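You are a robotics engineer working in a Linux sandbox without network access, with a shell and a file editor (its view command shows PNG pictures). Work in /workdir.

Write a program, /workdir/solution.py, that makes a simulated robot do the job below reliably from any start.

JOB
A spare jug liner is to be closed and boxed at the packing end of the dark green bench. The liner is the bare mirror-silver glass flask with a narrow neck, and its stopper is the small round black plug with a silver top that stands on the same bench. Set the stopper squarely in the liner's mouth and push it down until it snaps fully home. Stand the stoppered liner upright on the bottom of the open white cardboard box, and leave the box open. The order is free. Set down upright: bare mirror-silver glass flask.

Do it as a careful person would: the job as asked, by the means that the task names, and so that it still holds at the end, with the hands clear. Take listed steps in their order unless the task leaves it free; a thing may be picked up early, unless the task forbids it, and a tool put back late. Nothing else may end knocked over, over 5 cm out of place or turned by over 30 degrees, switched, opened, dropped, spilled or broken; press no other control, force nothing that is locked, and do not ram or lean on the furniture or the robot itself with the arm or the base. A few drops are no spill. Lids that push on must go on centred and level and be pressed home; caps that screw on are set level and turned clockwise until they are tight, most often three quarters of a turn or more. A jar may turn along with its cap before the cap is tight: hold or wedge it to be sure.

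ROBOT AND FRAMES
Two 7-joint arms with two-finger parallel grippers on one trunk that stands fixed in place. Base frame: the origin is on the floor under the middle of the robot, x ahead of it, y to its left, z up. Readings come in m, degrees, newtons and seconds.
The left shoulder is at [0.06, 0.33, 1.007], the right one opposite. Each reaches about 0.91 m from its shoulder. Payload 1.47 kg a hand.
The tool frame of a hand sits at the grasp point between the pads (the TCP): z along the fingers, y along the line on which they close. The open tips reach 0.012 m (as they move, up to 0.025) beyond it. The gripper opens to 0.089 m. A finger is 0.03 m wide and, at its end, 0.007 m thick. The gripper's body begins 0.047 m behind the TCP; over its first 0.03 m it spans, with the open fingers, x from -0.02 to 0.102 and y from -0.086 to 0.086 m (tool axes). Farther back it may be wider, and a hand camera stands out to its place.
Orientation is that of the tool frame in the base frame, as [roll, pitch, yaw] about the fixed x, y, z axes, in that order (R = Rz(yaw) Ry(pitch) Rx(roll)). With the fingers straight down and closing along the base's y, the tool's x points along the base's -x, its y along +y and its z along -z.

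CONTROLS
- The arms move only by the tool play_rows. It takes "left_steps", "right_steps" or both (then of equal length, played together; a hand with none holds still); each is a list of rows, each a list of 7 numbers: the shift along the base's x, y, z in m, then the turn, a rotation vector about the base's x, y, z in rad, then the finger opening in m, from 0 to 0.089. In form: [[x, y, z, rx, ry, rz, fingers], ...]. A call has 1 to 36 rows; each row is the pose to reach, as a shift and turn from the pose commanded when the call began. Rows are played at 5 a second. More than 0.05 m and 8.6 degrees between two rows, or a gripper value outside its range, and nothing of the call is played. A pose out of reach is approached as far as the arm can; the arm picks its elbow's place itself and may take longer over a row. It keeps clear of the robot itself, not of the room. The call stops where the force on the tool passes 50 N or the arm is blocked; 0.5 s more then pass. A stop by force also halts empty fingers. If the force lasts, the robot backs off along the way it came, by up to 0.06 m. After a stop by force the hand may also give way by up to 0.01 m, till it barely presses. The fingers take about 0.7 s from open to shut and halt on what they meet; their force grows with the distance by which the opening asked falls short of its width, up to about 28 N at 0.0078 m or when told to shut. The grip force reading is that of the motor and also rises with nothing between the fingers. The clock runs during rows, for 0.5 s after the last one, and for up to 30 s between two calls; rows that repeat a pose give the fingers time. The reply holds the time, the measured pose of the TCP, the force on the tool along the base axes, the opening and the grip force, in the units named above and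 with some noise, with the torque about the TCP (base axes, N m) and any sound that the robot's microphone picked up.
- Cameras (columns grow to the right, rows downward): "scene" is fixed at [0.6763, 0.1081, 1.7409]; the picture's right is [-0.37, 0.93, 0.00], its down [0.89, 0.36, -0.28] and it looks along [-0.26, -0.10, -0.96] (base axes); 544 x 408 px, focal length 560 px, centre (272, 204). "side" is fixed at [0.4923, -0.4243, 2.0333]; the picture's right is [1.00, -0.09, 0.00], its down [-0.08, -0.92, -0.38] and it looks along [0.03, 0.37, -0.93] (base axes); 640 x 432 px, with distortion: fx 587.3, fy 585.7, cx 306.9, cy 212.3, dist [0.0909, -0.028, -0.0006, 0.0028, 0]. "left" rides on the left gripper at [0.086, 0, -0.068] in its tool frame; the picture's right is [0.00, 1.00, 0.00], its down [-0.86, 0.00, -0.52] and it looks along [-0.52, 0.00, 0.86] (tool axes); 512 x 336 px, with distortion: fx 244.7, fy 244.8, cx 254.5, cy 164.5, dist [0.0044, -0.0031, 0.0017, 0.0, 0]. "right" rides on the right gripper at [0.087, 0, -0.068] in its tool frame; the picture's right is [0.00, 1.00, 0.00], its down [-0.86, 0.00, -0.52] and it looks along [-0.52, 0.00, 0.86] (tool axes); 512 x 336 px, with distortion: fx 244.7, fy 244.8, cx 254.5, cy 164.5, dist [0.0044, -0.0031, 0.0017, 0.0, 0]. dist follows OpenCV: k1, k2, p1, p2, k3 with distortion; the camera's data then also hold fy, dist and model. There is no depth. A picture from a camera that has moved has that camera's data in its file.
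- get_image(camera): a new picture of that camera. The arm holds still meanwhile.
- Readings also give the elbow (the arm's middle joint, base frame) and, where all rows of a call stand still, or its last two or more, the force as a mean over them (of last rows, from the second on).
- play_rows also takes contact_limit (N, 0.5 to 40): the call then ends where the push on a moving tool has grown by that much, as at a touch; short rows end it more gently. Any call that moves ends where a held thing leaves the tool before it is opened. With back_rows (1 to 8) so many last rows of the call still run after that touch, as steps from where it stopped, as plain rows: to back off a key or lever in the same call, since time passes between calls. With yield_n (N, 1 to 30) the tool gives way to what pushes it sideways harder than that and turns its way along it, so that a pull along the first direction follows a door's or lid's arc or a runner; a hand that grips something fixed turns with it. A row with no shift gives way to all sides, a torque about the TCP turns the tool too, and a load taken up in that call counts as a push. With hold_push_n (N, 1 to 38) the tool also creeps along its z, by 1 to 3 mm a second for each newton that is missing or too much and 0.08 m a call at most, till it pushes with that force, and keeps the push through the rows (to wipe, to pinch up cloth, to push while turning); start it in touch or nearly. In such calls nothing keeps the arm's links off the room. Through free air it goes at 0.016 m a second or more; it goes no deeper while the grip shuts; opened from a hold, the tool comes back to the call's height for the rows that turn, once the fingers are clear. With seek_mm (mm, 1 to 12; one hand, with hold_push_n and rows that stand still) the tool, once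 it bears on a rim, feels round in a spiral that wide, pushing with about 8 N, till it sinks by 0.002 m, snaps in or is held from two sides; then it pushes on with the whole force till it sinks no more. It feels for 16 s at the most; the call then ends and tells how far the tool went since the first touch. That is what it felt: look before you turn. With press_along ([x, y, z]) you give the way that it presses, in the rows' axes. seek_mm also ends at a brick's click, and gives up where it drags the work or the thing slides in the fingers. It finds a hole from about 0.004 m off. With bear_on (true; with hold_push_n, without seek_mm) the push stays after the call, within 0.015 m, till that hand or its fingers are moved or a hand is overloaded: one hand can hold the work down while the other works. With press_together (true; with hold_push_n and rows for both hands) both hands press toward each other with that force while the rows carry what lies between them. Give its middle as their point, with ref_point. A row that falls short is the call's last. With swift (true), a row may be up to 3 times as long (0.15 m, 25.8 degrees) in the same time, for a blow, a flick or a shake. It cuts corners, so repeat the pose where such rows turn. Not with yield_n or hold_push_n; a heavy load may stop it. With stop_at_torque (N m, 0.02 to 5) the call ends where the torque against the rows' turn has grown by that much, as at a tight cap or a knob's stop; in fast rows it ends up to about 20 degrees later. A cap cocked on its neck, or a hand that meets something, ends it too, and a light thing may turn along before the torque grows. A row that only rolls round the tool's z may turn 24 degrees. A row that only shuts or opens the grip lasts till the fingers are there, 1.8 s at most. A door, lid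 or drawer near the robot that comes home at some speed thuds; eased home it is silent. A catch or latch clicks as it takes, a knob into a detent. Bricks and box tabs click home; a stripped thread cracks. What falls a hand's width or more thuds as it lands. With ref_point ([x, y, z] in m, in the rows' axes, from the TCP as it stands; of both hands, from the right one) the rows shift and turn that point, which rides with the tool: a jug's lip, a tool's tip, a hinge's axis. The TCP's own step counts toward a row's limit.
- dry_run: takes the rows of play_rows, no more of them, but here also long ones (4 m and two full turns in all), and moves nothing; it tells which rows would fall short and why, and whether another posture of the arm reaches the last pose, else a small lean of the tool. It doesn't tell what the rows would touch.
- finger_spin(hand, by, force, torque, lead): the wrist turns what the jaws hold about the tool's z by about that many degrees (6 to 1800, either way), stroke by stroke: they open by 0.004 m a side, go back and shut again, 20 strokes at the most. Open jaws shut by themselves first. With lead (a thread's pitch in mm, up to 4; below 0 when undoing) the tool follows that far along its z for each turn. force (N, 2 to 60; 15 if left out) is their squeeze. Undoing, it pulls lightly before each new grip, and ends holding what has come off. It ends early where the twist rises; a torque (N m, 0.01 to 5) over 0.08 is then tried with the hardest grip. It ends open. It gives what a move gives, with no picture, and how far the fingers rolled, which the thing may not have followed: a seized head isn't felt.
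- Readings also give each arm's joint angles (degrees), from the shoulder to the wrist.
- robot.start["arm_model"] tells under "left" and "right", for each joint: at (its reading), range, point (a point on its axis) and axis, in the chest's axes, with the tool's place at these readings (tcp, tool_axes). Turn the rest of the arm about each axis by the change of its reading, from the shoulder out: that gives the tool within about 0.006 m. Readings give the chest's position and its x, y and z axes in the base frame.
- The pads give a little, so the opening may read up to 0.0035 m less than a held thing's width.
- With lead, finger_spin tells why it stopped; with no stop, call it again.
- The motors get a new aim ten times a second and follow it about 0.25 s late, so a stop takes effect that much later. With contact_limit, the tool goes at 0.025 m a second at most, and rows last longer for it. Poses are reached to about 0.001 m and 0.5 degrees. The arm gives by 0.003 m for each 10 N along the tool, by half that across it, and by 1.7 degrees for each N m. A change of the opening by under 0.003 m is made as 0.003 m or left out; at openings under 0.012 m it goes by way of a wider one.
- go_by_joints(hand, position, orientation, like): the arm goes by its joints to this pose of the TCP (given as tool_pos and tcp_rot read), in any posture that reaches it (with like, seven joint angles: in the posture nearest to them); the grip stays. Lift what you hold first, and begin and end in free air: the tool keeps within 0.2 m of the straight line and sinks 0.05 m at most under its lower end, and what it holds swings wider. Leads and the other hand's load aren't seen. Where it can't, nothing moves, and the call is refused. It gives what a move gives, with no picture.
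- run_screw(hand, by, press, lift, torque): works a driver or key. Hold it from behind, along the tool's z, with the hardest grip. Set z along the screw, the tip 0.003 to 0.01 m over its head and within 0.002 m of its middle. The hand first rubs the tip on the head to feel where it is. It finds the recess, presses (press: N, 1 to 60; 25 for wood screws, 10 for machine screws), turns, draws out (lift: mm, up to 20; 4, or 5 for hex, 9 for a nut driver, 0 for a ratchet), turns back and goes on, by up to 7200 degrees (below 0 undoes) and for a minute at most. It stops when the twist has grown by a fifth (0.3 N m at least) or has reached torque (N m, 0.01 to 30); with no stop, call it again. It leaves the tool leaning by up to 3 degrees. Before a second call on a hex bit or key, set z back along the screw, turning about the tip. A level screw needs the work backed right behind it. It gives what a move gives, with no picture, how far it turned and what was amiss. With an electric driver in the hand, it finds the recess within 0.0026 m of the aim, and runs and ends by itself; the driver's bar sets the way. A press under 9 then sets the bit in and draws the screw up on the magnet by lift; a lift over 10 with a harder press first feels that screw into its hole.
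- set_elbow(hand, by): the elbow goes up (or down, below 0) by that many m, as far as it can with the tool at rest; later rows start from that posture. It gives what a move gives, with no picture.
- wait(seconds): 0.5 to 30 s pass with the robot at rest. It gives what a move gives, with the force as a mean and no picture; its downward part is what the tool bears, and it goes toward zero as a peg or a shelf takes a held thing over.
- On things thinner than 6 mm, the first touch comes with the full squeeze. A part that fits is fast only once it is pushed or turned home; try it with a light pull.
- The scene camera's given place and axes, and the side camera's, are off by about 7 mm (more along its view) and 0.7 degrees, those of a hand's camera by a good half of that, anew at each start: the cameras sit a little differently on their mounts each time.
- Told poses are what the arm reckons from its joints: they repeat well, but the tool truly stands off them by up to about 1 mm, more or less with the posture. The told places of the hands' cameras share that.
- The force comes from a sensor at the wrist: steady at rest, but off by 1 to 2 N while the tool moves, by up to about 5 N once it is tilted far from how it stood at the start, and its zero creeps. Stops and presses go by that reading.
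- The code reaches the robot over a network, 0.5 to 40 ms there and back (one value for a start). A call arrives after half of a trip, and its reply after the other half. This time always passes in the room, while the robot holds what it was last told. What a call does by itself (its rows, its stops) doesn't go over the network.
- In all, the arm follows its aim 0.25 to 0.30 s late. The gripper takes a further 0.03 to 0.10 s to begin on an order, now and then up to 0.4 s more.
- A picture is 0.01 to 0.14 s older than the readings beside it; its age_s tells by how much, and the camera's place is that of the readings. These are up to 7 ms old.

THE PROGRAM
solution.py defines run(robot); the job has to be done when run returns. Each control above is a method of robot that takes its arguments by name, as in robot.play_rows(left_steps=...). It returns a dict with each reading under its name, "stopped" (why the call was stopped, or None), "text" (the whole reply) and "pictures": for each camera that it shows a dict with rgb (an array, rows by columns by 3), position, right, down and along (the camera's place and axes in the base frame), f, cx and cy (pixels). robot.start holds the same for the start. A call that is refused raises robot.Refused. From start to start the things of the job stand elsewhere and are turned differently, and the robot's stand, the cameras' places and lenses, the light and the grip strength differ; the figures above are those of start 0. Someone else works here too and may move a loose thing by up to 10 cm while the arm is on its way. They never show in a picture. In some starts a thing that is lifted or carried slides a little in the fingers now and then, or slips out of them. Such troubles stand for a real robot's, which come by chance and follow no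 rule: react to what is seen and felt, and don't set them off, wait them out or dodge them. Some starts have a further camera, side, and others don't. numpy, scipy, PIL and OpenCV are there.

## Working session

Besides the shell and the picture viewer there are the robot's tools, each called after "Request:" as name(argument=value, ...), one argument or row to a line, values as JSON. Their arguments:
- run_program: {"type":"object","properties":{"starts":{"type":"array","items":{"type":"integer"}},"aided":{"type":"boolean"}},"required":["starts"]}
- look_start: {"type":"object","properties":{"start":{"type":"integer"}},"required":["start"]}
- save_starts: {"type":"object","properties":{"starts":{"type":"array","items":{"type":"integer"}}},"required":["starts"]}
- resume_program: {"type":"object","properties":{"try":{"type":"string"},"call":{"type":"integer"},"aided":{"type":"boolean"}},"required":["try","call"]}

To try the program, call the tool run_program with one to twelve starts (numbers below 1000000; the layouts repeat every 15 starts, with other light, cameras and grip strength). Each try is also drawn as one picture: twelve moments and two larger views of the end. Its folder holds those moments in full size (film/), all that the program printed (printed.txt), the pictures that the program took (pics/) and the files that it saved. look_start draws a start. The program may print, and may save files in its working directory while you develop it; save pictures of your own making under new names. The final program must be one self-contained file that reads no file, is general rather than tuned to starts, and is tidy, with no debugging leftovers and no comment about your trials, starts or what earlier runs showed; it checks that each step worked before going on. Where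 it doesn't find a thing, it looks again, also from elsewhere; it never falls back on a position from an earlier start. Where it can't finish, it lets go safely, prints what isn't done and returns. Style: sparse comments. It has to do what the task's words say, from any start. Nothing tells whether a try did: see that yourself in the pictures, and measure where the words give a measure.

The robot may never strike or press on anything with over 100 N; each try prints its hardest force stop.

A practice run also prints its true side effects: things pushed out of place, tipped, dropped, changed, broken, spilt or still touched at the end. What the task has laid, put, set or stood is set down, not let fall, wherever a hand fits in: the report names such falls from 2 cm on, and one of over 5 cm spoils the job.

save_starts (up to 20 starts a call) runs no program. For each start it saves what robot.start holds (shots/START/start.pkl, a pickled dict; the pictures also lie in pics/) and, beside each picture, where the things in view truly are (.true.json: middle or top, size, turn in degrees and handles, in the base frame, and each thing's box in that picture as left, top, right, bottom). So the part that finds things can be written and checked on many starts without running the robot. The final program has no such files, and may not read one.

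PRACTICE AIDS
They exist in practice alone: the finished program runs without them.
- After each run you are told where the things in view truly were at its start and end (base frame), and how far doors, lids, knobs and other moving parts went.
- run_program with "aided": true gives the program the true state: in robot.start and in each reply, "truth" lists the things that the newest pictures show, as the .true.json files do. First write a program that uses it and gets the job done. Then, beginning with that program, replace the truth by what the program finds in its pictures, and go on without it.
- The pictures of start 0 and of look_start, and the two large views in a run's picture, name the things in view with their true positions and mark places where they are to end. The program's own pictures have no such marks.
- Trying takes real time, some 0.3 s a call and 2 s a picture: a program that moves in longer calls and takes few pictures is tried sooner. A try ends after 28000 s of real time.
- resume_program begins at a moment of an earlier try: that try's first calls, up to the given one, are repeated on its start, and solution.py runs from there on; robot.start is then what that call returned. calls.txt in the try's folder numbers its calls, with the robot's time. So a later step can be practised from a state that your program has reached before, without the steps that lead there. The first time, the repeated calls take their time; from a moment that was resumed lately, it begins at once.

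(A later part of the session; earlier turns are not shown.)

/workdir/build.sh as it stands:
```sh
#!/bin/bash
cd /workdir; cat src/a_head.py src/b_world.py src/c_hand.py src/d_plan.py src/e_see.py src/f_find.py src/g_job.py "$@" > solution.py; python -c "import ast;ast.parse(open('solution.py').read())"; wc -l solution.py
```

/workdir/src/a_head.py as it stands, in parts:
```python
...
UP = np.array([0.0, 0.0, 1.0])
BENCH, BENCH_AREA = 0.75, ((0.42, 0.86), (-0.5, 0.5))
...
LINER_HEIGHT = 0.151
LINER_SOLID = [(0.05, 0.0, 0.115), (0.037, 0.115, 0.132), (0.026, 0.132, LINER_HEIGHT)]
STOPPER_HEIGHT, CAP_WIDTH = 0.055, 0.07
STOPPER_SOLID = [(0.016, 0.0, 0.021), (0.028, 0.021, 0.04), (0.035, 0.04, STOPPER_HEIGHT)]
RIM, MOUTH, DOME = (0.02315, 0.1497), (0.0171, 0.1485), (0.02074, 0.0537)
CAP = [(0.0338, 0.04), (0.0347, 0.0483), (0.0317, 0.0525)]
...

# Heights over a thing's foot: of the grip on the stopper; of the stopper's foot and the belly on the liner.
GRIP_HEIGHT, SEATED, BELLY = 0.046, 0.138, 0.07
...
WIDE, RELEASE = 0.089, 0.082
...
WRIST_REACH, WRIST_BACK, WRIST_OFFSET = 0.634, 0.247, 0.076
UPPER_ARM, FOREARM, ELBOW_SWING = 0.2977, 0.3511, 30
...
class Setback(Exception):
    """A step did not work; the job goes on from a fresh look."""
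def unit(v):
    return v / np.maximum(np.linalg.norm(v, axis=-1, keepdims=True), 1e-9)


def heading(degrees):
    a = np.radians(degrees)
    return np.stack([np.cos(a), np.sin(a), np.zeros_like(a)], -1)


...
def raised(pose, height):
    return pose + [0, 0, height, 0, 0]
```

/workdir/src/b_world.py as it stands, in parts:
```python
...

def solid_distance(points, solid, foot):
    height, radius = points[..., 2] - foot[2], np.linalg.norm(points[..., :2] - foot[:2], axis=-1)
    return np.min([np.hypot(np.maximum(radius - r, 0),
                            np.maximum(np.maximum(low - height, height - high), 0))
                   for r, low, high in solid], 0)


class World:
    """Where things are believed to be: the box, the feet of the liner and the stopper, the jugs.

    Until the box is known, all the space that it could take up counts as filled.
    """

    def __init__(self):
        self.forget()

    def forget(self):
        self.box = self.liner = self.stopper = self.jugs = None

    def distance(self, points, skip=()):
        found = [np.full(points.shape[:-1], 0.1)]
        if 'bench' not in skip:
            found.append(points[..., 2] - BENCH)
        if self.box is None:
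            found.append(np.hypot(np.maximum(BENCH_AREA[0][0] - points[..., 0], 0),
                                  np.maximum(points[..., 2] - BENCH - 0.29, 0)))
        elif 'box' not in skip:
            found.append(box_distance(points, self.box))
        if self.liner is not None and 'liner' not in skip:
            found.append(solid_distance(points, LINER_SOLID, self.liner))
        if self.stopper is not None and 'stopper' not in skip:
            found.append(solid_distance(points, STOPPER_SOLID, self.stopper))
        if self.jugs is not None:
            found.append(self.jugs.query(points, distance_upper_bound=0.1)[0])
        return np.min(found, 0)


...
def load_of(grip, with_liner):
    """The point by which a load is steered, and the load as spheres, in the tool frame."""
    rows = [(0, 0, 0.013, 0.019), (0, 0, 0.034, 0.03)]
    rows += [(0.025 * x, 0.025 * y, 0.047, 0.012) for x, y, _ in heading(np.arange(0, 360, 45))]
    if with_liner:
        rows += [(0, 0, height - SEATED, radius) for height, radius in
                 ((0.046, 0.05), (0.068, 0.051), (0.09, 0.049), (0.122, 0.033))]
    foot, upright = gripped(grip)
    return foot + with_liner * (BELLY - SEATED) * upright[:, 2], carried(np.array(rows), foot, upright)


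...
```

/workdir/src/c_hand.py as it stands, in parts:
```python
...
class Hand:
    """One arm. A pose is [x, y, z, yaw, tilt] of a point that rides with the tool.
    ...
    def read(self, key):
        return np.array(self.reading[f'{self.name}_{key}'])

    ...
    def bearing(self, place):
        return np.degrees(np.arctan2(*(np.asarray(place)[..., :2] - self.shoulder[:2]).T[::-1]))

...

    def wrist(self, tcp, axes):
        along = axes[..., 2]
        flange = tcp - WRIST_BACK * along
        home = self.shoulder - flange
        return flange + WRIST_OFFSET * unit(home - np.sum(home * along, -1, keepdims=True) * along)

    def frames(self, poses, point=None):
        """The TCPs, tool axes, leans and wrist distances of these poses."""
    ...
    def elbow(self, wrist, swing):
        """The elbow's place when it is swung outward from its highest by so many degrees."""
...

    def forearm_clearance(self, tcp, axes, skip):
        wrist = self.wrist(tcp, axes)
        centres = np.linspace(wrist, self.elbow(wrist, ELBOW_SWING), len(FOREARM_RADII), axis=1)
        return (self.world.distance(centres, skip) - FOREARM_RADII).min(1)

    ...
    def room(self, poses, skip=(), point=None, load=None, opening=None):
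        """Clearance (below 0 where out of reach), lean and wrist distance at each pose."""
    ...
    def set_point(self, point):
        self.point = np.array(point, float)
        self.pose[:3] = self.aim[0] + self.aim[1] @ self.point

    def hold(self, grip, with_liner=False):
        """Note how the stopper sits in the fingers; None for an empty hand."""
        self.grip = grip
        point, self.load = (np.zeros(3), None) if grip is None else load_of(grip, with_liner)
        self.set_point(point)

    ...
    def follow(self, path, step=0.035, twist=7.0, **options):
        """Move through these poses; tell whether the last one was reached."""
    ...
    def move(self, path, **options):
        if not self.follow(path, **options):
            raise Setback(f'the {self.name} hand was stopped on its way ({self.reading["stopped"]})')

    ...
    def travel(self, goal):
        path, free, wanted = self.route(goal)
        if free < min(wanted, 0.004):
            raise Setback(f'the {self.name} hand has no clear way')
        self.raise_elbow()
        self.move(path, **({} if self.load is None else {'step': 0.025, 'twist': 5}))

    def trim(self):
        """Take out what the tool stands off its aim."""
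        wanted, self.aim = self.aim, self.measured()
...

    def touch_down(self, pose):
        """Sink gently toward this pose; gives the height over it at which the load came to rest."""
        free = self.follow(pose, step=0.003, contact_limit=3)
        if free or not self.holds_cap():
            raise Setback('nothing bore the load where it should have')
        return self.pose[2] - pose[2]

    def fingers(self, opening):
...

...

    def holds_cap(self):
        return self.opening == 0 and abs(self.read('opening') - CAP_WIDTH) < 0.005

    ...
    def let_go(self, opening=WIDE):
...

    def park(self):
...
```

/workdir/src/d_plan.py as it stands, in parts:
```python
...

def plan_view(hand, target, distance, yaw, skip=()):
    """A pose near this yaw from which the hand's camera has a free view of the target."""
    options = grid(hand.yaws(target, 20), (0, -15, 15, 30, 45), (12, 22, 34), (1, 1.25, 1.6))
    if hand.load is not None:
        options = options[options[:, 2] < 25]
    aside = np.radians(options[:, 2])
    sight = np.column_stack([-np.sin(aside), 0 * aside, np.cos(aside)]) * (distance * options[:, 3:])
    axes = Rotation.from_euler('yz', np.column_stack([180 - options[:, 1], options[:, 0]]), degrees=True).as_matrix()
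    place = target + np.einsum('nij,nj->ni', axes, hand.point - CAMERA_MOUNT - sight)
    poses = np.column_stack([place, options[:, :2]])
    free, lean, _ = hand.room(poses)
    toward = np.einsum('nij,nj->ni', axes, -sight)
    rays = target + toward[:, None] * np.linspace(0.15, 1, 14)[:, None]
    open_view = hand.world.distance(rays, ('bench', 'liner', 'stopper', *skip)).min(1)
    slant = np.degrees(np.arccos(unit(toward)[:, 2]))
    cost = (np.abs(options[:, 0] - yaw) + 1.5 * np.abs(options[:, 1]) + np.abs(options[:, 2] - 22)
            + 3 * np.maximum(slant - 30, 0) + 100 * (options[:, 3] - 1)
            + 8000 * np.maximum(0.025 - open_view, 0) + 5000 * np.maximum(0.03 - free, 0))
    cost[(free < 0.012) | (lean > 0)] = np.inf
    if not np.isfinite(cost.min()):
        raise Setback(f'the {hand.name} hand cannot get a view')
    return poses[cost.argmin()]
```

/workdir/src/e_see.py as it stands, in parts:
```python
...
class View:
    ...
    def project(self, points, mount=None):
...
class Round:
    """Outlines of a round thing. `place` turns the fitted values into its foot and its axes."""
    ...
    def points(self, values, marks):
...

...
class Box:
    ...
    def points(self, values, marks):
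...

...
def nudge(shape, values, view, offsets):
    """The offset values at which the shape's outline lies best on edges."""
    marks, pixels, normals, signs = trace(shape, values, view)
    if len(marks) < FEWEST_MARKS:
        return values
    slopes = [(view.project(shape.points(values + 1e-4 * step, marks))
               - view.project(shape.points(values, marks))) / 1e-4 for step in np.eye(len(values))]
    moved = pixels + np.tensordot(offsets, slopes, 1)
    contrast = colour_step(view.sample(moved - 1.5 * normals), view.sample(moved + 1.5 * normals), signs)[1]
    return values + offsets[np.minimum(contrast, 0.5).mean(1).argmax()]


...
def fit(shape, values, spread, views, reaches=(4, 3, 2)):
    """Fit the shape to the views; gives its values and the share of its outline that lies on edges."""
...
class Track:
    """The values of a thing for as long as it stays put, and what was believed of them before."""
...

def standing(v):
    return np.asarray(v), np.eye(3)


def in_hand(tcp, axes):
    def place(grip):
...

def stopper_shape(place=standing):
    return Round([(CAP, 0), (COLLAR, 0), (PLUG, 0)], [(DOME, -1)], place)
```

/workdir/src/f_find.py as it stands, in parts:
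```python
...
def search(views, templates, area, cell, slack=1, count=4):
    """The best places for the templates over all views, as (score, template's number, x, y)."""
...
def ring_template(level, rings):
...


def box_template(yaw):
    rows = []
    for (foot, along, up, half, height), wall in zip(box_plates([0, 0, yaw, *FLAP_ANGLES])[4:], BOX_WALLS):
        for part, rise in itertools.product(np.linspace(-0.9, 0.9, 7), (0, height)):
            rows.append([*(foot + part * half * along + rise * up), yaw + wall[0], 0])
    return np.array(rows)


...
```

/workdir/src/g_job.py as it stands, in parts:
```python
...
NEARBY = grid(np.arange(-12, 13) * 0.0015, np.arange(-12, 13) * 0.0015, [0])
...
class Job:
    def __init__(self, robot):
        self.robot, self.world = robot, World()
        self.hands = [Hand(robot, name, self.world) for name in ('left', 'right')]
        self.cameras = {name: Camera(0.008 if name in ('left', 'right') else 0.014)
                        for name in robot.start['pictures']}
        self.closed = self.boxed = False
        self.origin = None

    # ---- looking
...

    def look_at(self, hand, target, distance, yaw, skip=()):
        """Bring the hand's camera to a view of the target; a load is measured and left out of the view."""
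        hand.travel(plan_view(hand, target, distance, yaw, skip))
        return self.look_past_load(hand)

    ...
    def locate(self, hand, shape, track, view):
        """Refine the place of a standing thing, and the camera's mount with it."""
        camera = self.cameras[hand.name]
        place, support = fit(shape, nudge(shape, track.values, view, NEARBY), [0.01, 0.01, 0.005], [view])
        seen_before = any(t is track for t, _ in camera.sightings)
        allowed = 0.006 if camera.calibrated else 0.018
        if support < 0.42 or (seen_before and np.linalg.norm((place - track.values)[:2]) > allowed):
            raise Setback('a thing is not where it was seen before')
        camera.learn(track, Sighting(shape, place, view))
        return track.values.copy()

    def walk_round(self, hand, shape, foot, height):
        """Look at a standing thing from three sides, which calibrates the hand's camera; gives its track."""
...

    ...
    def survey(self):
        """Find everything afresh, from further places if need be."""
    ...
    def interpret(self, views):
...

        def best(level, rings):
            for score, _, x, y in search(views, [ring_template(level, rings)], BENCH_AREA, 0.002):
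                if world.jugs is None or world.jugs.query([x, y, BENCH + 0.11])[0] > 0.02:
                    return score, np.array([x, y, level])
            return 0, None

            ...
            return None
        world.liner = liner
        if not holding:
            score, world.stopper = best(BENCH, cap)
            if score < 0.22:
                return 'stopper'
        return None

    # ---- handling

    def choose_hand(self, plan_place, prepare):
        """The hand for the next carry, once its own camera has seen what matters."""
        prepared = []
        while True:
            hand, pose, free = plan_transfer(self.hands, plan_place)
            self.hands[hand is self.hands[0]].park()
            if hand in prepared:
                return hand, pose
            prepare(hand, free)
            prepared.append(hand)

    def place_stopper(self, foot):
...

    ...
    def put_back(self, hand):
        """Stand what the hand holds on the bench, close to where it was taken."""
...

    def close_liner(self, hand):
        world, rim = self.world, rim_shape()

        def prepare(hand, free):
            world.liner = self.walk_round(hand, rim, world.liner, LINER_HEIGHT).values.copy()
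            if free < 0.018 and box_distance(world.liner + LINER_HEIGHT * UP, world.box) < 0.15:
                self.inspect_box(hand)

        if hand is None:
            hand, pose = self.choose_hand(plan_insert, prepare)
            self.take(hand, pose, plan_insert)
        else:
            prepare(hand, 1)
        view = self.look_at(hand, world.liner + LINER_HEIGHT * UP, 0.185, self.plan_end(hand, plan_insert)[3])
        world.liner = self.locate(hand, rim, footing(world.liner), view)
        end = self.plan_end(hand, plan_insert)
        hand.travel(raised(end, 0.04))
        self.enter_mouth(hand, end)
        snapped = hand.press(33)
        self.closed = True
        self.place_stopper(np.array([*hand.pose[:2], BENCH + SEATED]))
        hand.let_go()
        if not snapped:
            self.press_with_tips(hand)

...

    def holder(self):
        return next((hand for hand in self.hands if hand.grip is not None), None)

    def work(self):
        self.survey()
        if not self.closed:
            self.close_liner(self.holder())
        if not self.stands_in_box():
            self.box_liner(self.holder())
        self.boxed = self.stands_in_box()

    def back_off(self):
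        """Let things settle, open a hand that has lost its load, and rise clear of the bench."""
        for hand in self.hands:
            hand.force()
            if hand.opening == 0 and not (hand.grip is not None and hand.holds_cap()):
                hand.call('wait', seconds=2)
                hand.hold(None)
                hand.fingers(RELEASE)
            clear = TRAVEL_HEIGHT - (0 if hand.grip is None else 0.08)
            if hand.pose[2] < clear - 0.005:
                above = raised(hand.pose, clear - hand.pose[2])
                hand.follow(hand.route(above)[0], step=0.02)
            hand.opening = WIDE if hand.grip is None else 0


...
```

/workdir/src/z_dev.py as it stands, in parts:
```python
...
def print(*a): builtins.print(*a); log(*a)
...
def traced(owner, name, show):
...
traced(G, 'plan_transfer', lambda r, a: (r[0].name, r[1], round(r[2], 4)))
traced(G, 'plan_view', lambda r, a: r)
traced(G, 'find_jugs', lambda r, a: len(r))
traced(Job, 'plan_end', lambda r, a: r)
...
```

```bash
cd /workdir; python - <<'E'
def sub(p,pairs):
    s=open(p).read()
    for a,b in pairs:
        assert s.count(a)==1,(p,a,s.count(a))
        s=s.replace(a,b)
    open(p,'w').write(s)
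sub('src/a_head.py',[
("STOPPER_HEIGHT, CAP_WIDTH = 0.055, 0.07\n","STOPPER_HEIGHT, CAP_WIDTH = 0.055, 0.07\n"),
("# Heights over a thing's foot","""# The liner as (radius, height): spheres that fill it, and the bright outline that it shows when lying.
LINER_SPHERES = [(0.05, 0.046), (0.051, 0.068), (0.049, 0.09), (0.033, 0.122)]
LINER_OUTLINE = [(0.02, 0.002), (0.036, 0.012), (0.043, 0.03), (0.043, 0.095), (0.021, 0.135), (0.021, 0.15)]
LINER_RADIUS, BOTTOM_CURVE, LIP_HEIGHT, LIP_WIDTH = 0.046, 0.042, 0.1475, 0.047

# Heights over a thing's foot"""),
])
sub('src/b_world.py',[
("""def solid_distance(points, solid, foot):
    height, radius = points[..., 2] - foot[2], np.linalg.norm(points[..., :2] - foot[:2], axis=-1)
""","""def standing(foot):
    return np.asarray(foot), np.eye(3)


def lying(mouth):
    \"\"\"The foot and axes of a liner on its side, from the [x, y, z, heading] of its mouth.\"\"\"
    axis = heading(mouth[3])
    return mouth[:3] - LINER_HEIGHT * axis, np.column_stack([np.cross(UP, axis), UP, axis])


def solid_distance(points, solid, foot, axes):
    local = (points - foot) @ axes
    height, radius = local[..., 2], np.linalg.norm(local[..., :2], axis=-1)
"""),
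("    Until the box is known,","    A liner that lies on its side is known by its mouth instead.\n    Until the box is known,"),
("self.box = self.liner = self.stopper = self.jugs = None","self.box = self.liner = self.fallen = self.stopper = self.jugs = None"),
("solid_distance(points, LINER_SOLID, self.liner))\n","solid_distance(points, LINER_SOLID, *standing(self.liner)))\n        if self.fallen is not None and 'liner' not in skip:\n            found.append(solid_distance(points, LINER_SOLID, *lying(self.fallen)))\n"),
("solid_distance(points, STOPPER_SOLID, self.stopper)","solid_distance(points, STOPPER_SOLID, *standing(self.stopper))"),
("""for height, radius in
                 ((0.046, 0.05), (0.068, 0.051), (0.09, 0.049), (0.122, 0.033))]""","for radius, height in LINER_SPHERES]"),
])
sub('src/c_hand.py',[
("    def wrist(self, tcp, axes):","""    def wound(self, yaw, place):
        \"\"\"This yaw within the turn that the last joint has over this place.\"\"\"
        return self.bearing(place) + self.side * (self.side * (yaw - self.bearing(place)) % 360)

    def wrist(self, tcp, axes):"""),
("    def forearm_clearance(","""    def wrist_turns(self, tcp, axes):
        \"\"\"Whether the last joint is off its stops and the wrist is not stretched straight.\"\"\"
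        wrist = self.wrist(tcp, axes)
        x, y, z = np.einsum('ni,nij->jn', unit(self.elbow(wrist, ELBOW_SWING / 2) - wrist), axes)
        return (np.abs(np.degrees(np.arctan2(y, x))) > 28) & (np.abs(z) < 0.95)

    def forearm_clearance("""),
])
sub('src/d_plan.py',[
("def plan_view(hand, target, distance, yaw, skip=()):\n    \"\"\"A pose near this yaw from","""def plan_righting(hands):
    \"\"\"The hand, the point on its pads that takes the lip, and the lip's path as a lying liner rolls upright.

    The path begins a little way back from the grip.
    \"\"\"
    mouth = hands[0].world.fallen
    axis, raising = heading(mouth[3]), np.arange(0, 91, 10.0)
    sine, cosine = np.sin(np.radians(raising)), np.cos(np.radians(raising))
    heights = ((LIP_HEIGHT - BOTTOM_CURVE) * sine + (LINER_RADIUS - BOTTOM_CURVE) * cosine + BOTTOM_CURVE
               + np.interp(raising, [45, 75], [0, 0.003]))
    lip = np.append(mouth[:2], BENCH) - (LINER_HEIGHT - LIP_HEIGHT) * axis
    best = (-np.inf, 0)
    for hand, way, slope, run in itertools.product(hands, (1, -1), (60, 70, 45, 30, 15), (0.105, 0.07, 0.035, 0)):
        across, along = np.cos(np.radians(slope)), np.sin(np.radians(slope))
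        point = np.array([0.006 * way, 0, 0.016])
        load = np.array([[*(point + (LIP_HEIGHT - height) * np.array([way * across, 0, along])), radius]
                         for radius, height in LINER_SPHERES])
        path = np.column_stack([lip - run * np.outer(1 - cosine, axis) + np.outer(heights, UP),
                                np.full(len(raising), hand.wound(mouth[3] + 90 - 90 * way, lip)),
                                way * (raising - slope)])
        path = np.vstack([path[0] + [*(0.06 * (along * axis + across * UP)), 0, 0], path])
        free, lean, stretch = hand.room(path, ('liner',), point, load)
        if lean.max() == 0 and hand.wrist_turns(*hand.frames(path, point)[:2]).all():
            stand = hand.world.distance(path[-1, :3], ('liner',))
            merit = (min(free.min(), 0.02) + 0.1 * min(WRIST_REACH - stretch.max(), 0.03)
                     + 0.1 * stand + 0.02 * run - 1e-4 * abs(slope - 60))
            best = max(best, (merit, free.min(), hand, point, path), key=lambda plan: plan[0])
    if best[1] < 0.002:
        raise Setback('no hand has room to stand the liner up')
    return best[2:]


def plan_view(hand, target, distance, yaw, skip=(), tilt=0):
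    \"\"\"A pose near this yaw and tilt from"""),
("1.5 * np.abs(options[:, 1]) +","1.5 * np.abs(options[:, 1] - tilt) +"),
("np.maximum(slant - 30, 0)","np.maximum(slant - 30 - tilt, 0)"),
])
sub('src/e_see.py',[
("""def standing(v):
    return np.asarray(v), np.eye(3)


""",""),
("""def stopper_shape(""","""def lying_rim_shape():
    return Round([([RIM], 0)], [(MOUTH, 0)], lying)


def stopper_shape("""),
("    slopes = [(view.project(shape.points(values + 1e-4","    offsets = np.pad(offsets, ((0, 0), (0, len(values) - offsets.shape[1])))\n    slopes = [(view.project(shape.points(values + 1e-4"),
])
sub('src/f_find.py',[
("def box_template(yaw):","""def lying_template(yaw):
    \"\"\"The liner on its side, about its mouth.\"\"\"
    half = np.array([height - LINER_HEIGHT + 1j * radius for radius, height in LINER_OUTLINE])
    corners = np.concatenate([half, half[::-1].conj(), half[:1]]) * np.exp(1j * np.radians(yaw))
    return np.array([[p.real, p.imag, BENCH + 0.05, np.angle(1j * (b - a), deg=True), -1]
                     for a, b in zip(corners, corners[1:])
                     for p in np.linspace(a, b, 2 * round(abs(b - a) / 0.009) + 1)[1::2]])


def box_template(yaw):"""),
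])
s=open('src/g_job.py').read()
a=s.index("        def best(level, rings):"); b=s.index("    # ---- handling")
s=s[:a]+'''        def best(templates, usual, cell=0.002, slack=1):
            """The best match as a share of a usual true one's score, with its template and place."""
            for score, index, x, y in search(views, templates, BENCH_AREA, cell, slack):
                in_jug = world.jugs is not None and world.jugs.query([x, y, BENCH + 0.11])[0] < 0.02
                if not in_jug and all(np.hypot(x - px, y - py) > 0.03 for px, py in self.mirages):
                    return score / usual, index, np.array([x, y, BENCH])
            return 0, 0, None

        holding = self.holder() is not None
        if holding and self.closed:
            return None
        cap, headings, guesses = [(CAP[1], 0), (DOME, -1)], np.arange(0, 360, 10.0), {}
        if not holding:
            guesses['closed'] = best([ring_template(BENCH + SEATED, cap)], 0.37)
        if not self.closed:
            guesses['open'] = best([ring_template(BENCH, [(RIM, -1), (MOUTH, 1)])], 0.53)
            guesses['lying'] = best([lying_template(yaw) for yaw in headings], 0.6, 0.004, 2)
        state = max(guesses, key=lambda name: guesses[name][0])
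        share, index, place = guesses[state]
        if share < 0.63:
            return 'liner'
        if state == 'closed':
            self.closed = True
            self.place_stopper(place + SEATED * UP)
            return None
        if state == 'lying':
            world.fallen = np.array([*place[:2], BENCH + LINER_RADIUS, headings[index]])
        else:
            world.liner = place
        if not holding:
            share, _, world.stopper = best([ring_template(BENCH, cap)], 0.35)
            if share < 0.63:
                return 'stopper'
        return None

'''+s[b:]
open('src/g_job.py','w').write(s)
sub('src/g_job.py',[
("        self.origin = None\n","        self.origin, self.mirages = None, []\n"),
("    def look_at(self, hand, target, distance, yaw, skip=()):","    def look_at(self, hand, target, distance, yaw, skip=(), tilt=0):"),
("plan_view(hand, target, distance, yaw, skip))","plan_view(hand, target, distance, yaw, skip, tilt))"),
("""        place, support = fit(shape, nudge(shape, track.values, view, NEARBY), [0.01, 0.01, 0.005], [view])
""","""        spread = [0.01, 0.01, 0.005, *track.spread[3:]]
        place, support = fit(shape, nudge(shape, track.values, view, NEARBY), spread, [view])
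"""),
("    def close_liner(self, hand):",'''    def stand_liner_up(self):
        """Take a lying liner by its lip and roll it upright on its round bottom."""
        world = self.world
        if self.holder():
            self.put_back(self.holder())
        hand = plan_righting(self.hands)[0]
        self.other(hand).park()
        if not self.cameras[hand.name].calibrated:
            self.place_stopper(self.walk_round(hand, stopper_shape(), world.stopper, 0.05).values.copy())
        track = Track(world.fallen, [0.05, 0.05, 0.001, 6])
        self.mirages.append(world.fallen[:2])
        for aside in (0, 30, -30):
            yaw = hand.wound(world.fallen[3] + 180 + aside, world.fallen)
            view = self.look_at(hand, world.fallen[:3], 0.18, yaw, tilt=25)
            world.fallen = self.locate(hand, lying_rim_shape(), track, view)
        self.mirages.pop()
        _, point, path = plan_righting([hand])
        hand.set_point(point)
        hand.travel(path[0])
        hand.fingers(CAP_WIDTH)
        hand.trim()
        hand.move(path[1], step=0.008, contact_limit=4)
        hand.fingers(0)
        if not hand.holds(LIP_WIDTH):
            raise Setback("the fingers did not close on the liner's neck")
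        hand.move(path[2:], step=0.01, twist=3)
        hand.follow(raised(path[-1], -0.008), step=0.002, contact_limit=3)
        world.fallen, world.liner = None, np.array([*path[-1, :2], BENCH])
        hand.let_go(CAP_WIDTH)
        hand.fingers(WIDE)

    def close_liner(self, hand):'''),
("            self.hands[hand is self.hands[0]].park()\n","            self.other(hand).park()\n"),
("    def holder(self):","    def other(self, hand):\n        return self.hands[hand is self.hands[0]]\n\n    def holder(self):"),
("        self.survey()\n        if not self.closed:","        self.survey()\n        if self.world.fallen is not None:\n            self.stand_liner_up()\n        if not self.closed:"),
])
for p in ('src/c_hand.py','src/g_job.py'):
    s=open(p).read()
    s=s.replace("def holds_cap(self):\n        return self.opening == 0 and abs(self.read('opening') - CAP_WIDTH) < 0.005","def holds(self, width=CAP_WIDTH):\n        return self.opening == 0 and abs(self.read('opening') - width) < 0.005").replace('holds_cap()','holds()')
    open(p,'w').write(s)
sub('src/g_job.py',[("""                hand.hold(None)
                hand.fingers(RELEASE)
""","""                hand.hold(None)
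                hand.fingers(RELEASE)
            if hand.grip is None:
                hand.hold(None)
""")])
sub('src/z_dev.py',[("traced(G, 'plan_view', lambda r, a: r)","traced(G, 'plan_view', lambda r, a: r)\ntraced(G, 'plan_righting', lambda r, a: (r[0].name, r[2][1], r[2][-1]))")])
E
./build.sh src/z_dev.py
cd dev; cat > tw.py <<'E'
from ds import *
class Rb: pass
rb=Rb(); rb.start=pickle.load(open('/workdir/shots/8/start.pkl','rb')); W=World(); H=Hand(rb,'left',W); R=Hand(rb,'right',W)
for p,j in (([0.596,-0.013,0.95,90,31],-43.6),([0.596,0.06,0.90,270,0],112.7),([0.596,0.13,0.86,270,45],58.3),([0.578,0.089,0.802,102,-45],-123),([0.59,0.036,0.883,102,-5],-52)):
    tcp,ax=H.frames(np.array(p))[:2]; w=H.wrist(tcp,ax); x,y,z=np.einsum('ni,nij->jn',unit(H.elbow(w,15)-w),ax); print(j,np.degrees(np.arctan2(y,x))%360-180,z)
for mouth,box,st in (([0.58,0.08],[0.729,-0.223,99],[0.6,0.24]),([0.511,-0.023],[0.549,-0.223,119],[0.55,0.14]),([0.608,-0.06],[0.597,-0.315,-14],[0.6,0.14])):
  W.box=np.array([*box,40,35,40,25]); W.stopper=np.array([*st,BENCH]); out=[]
  for phi in range(0,360,30):
    W.fallen=np.array([*mouth,0.796,phi])
    try: h,pt,path=plan_righting([H,R]); out.append(f'{phi}:{h.name[0]} {path[1,4]:.0f}>{path[-1,4]:.0f} run{np.linalg.norm(path[1,:2]-path[-1,:2]):.2f}')
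    except Setback as e: out.append(f'{phi}:none')
  print(out)
E
python tw.py
```

```text
1427 solution.py
-43.6 [-47.35] [0.33]
112.7 [124.47] [-0.25]
58.3 [71.23] [-0.56]
-123 [-114.41] [-0.82]
-52 [-43.57] [-0.37]
['0:none', '30:none', '60:none', '90:none', '120:none', '150:none', '180:none', '210:none', '240:none', '270:none', '300:none', '330:none']
['0:none', '30:none', '60:none', '90:none', '120:none', '150:none', '180:none', '210:none', '240:none', '270:none', '300:none', '330:none']
['0:none', '30:none', '60:none', '90:none', '120:none', '150:none', '180:none', '210:none', '240:none', '270:none', '300:none', '330:none']
```

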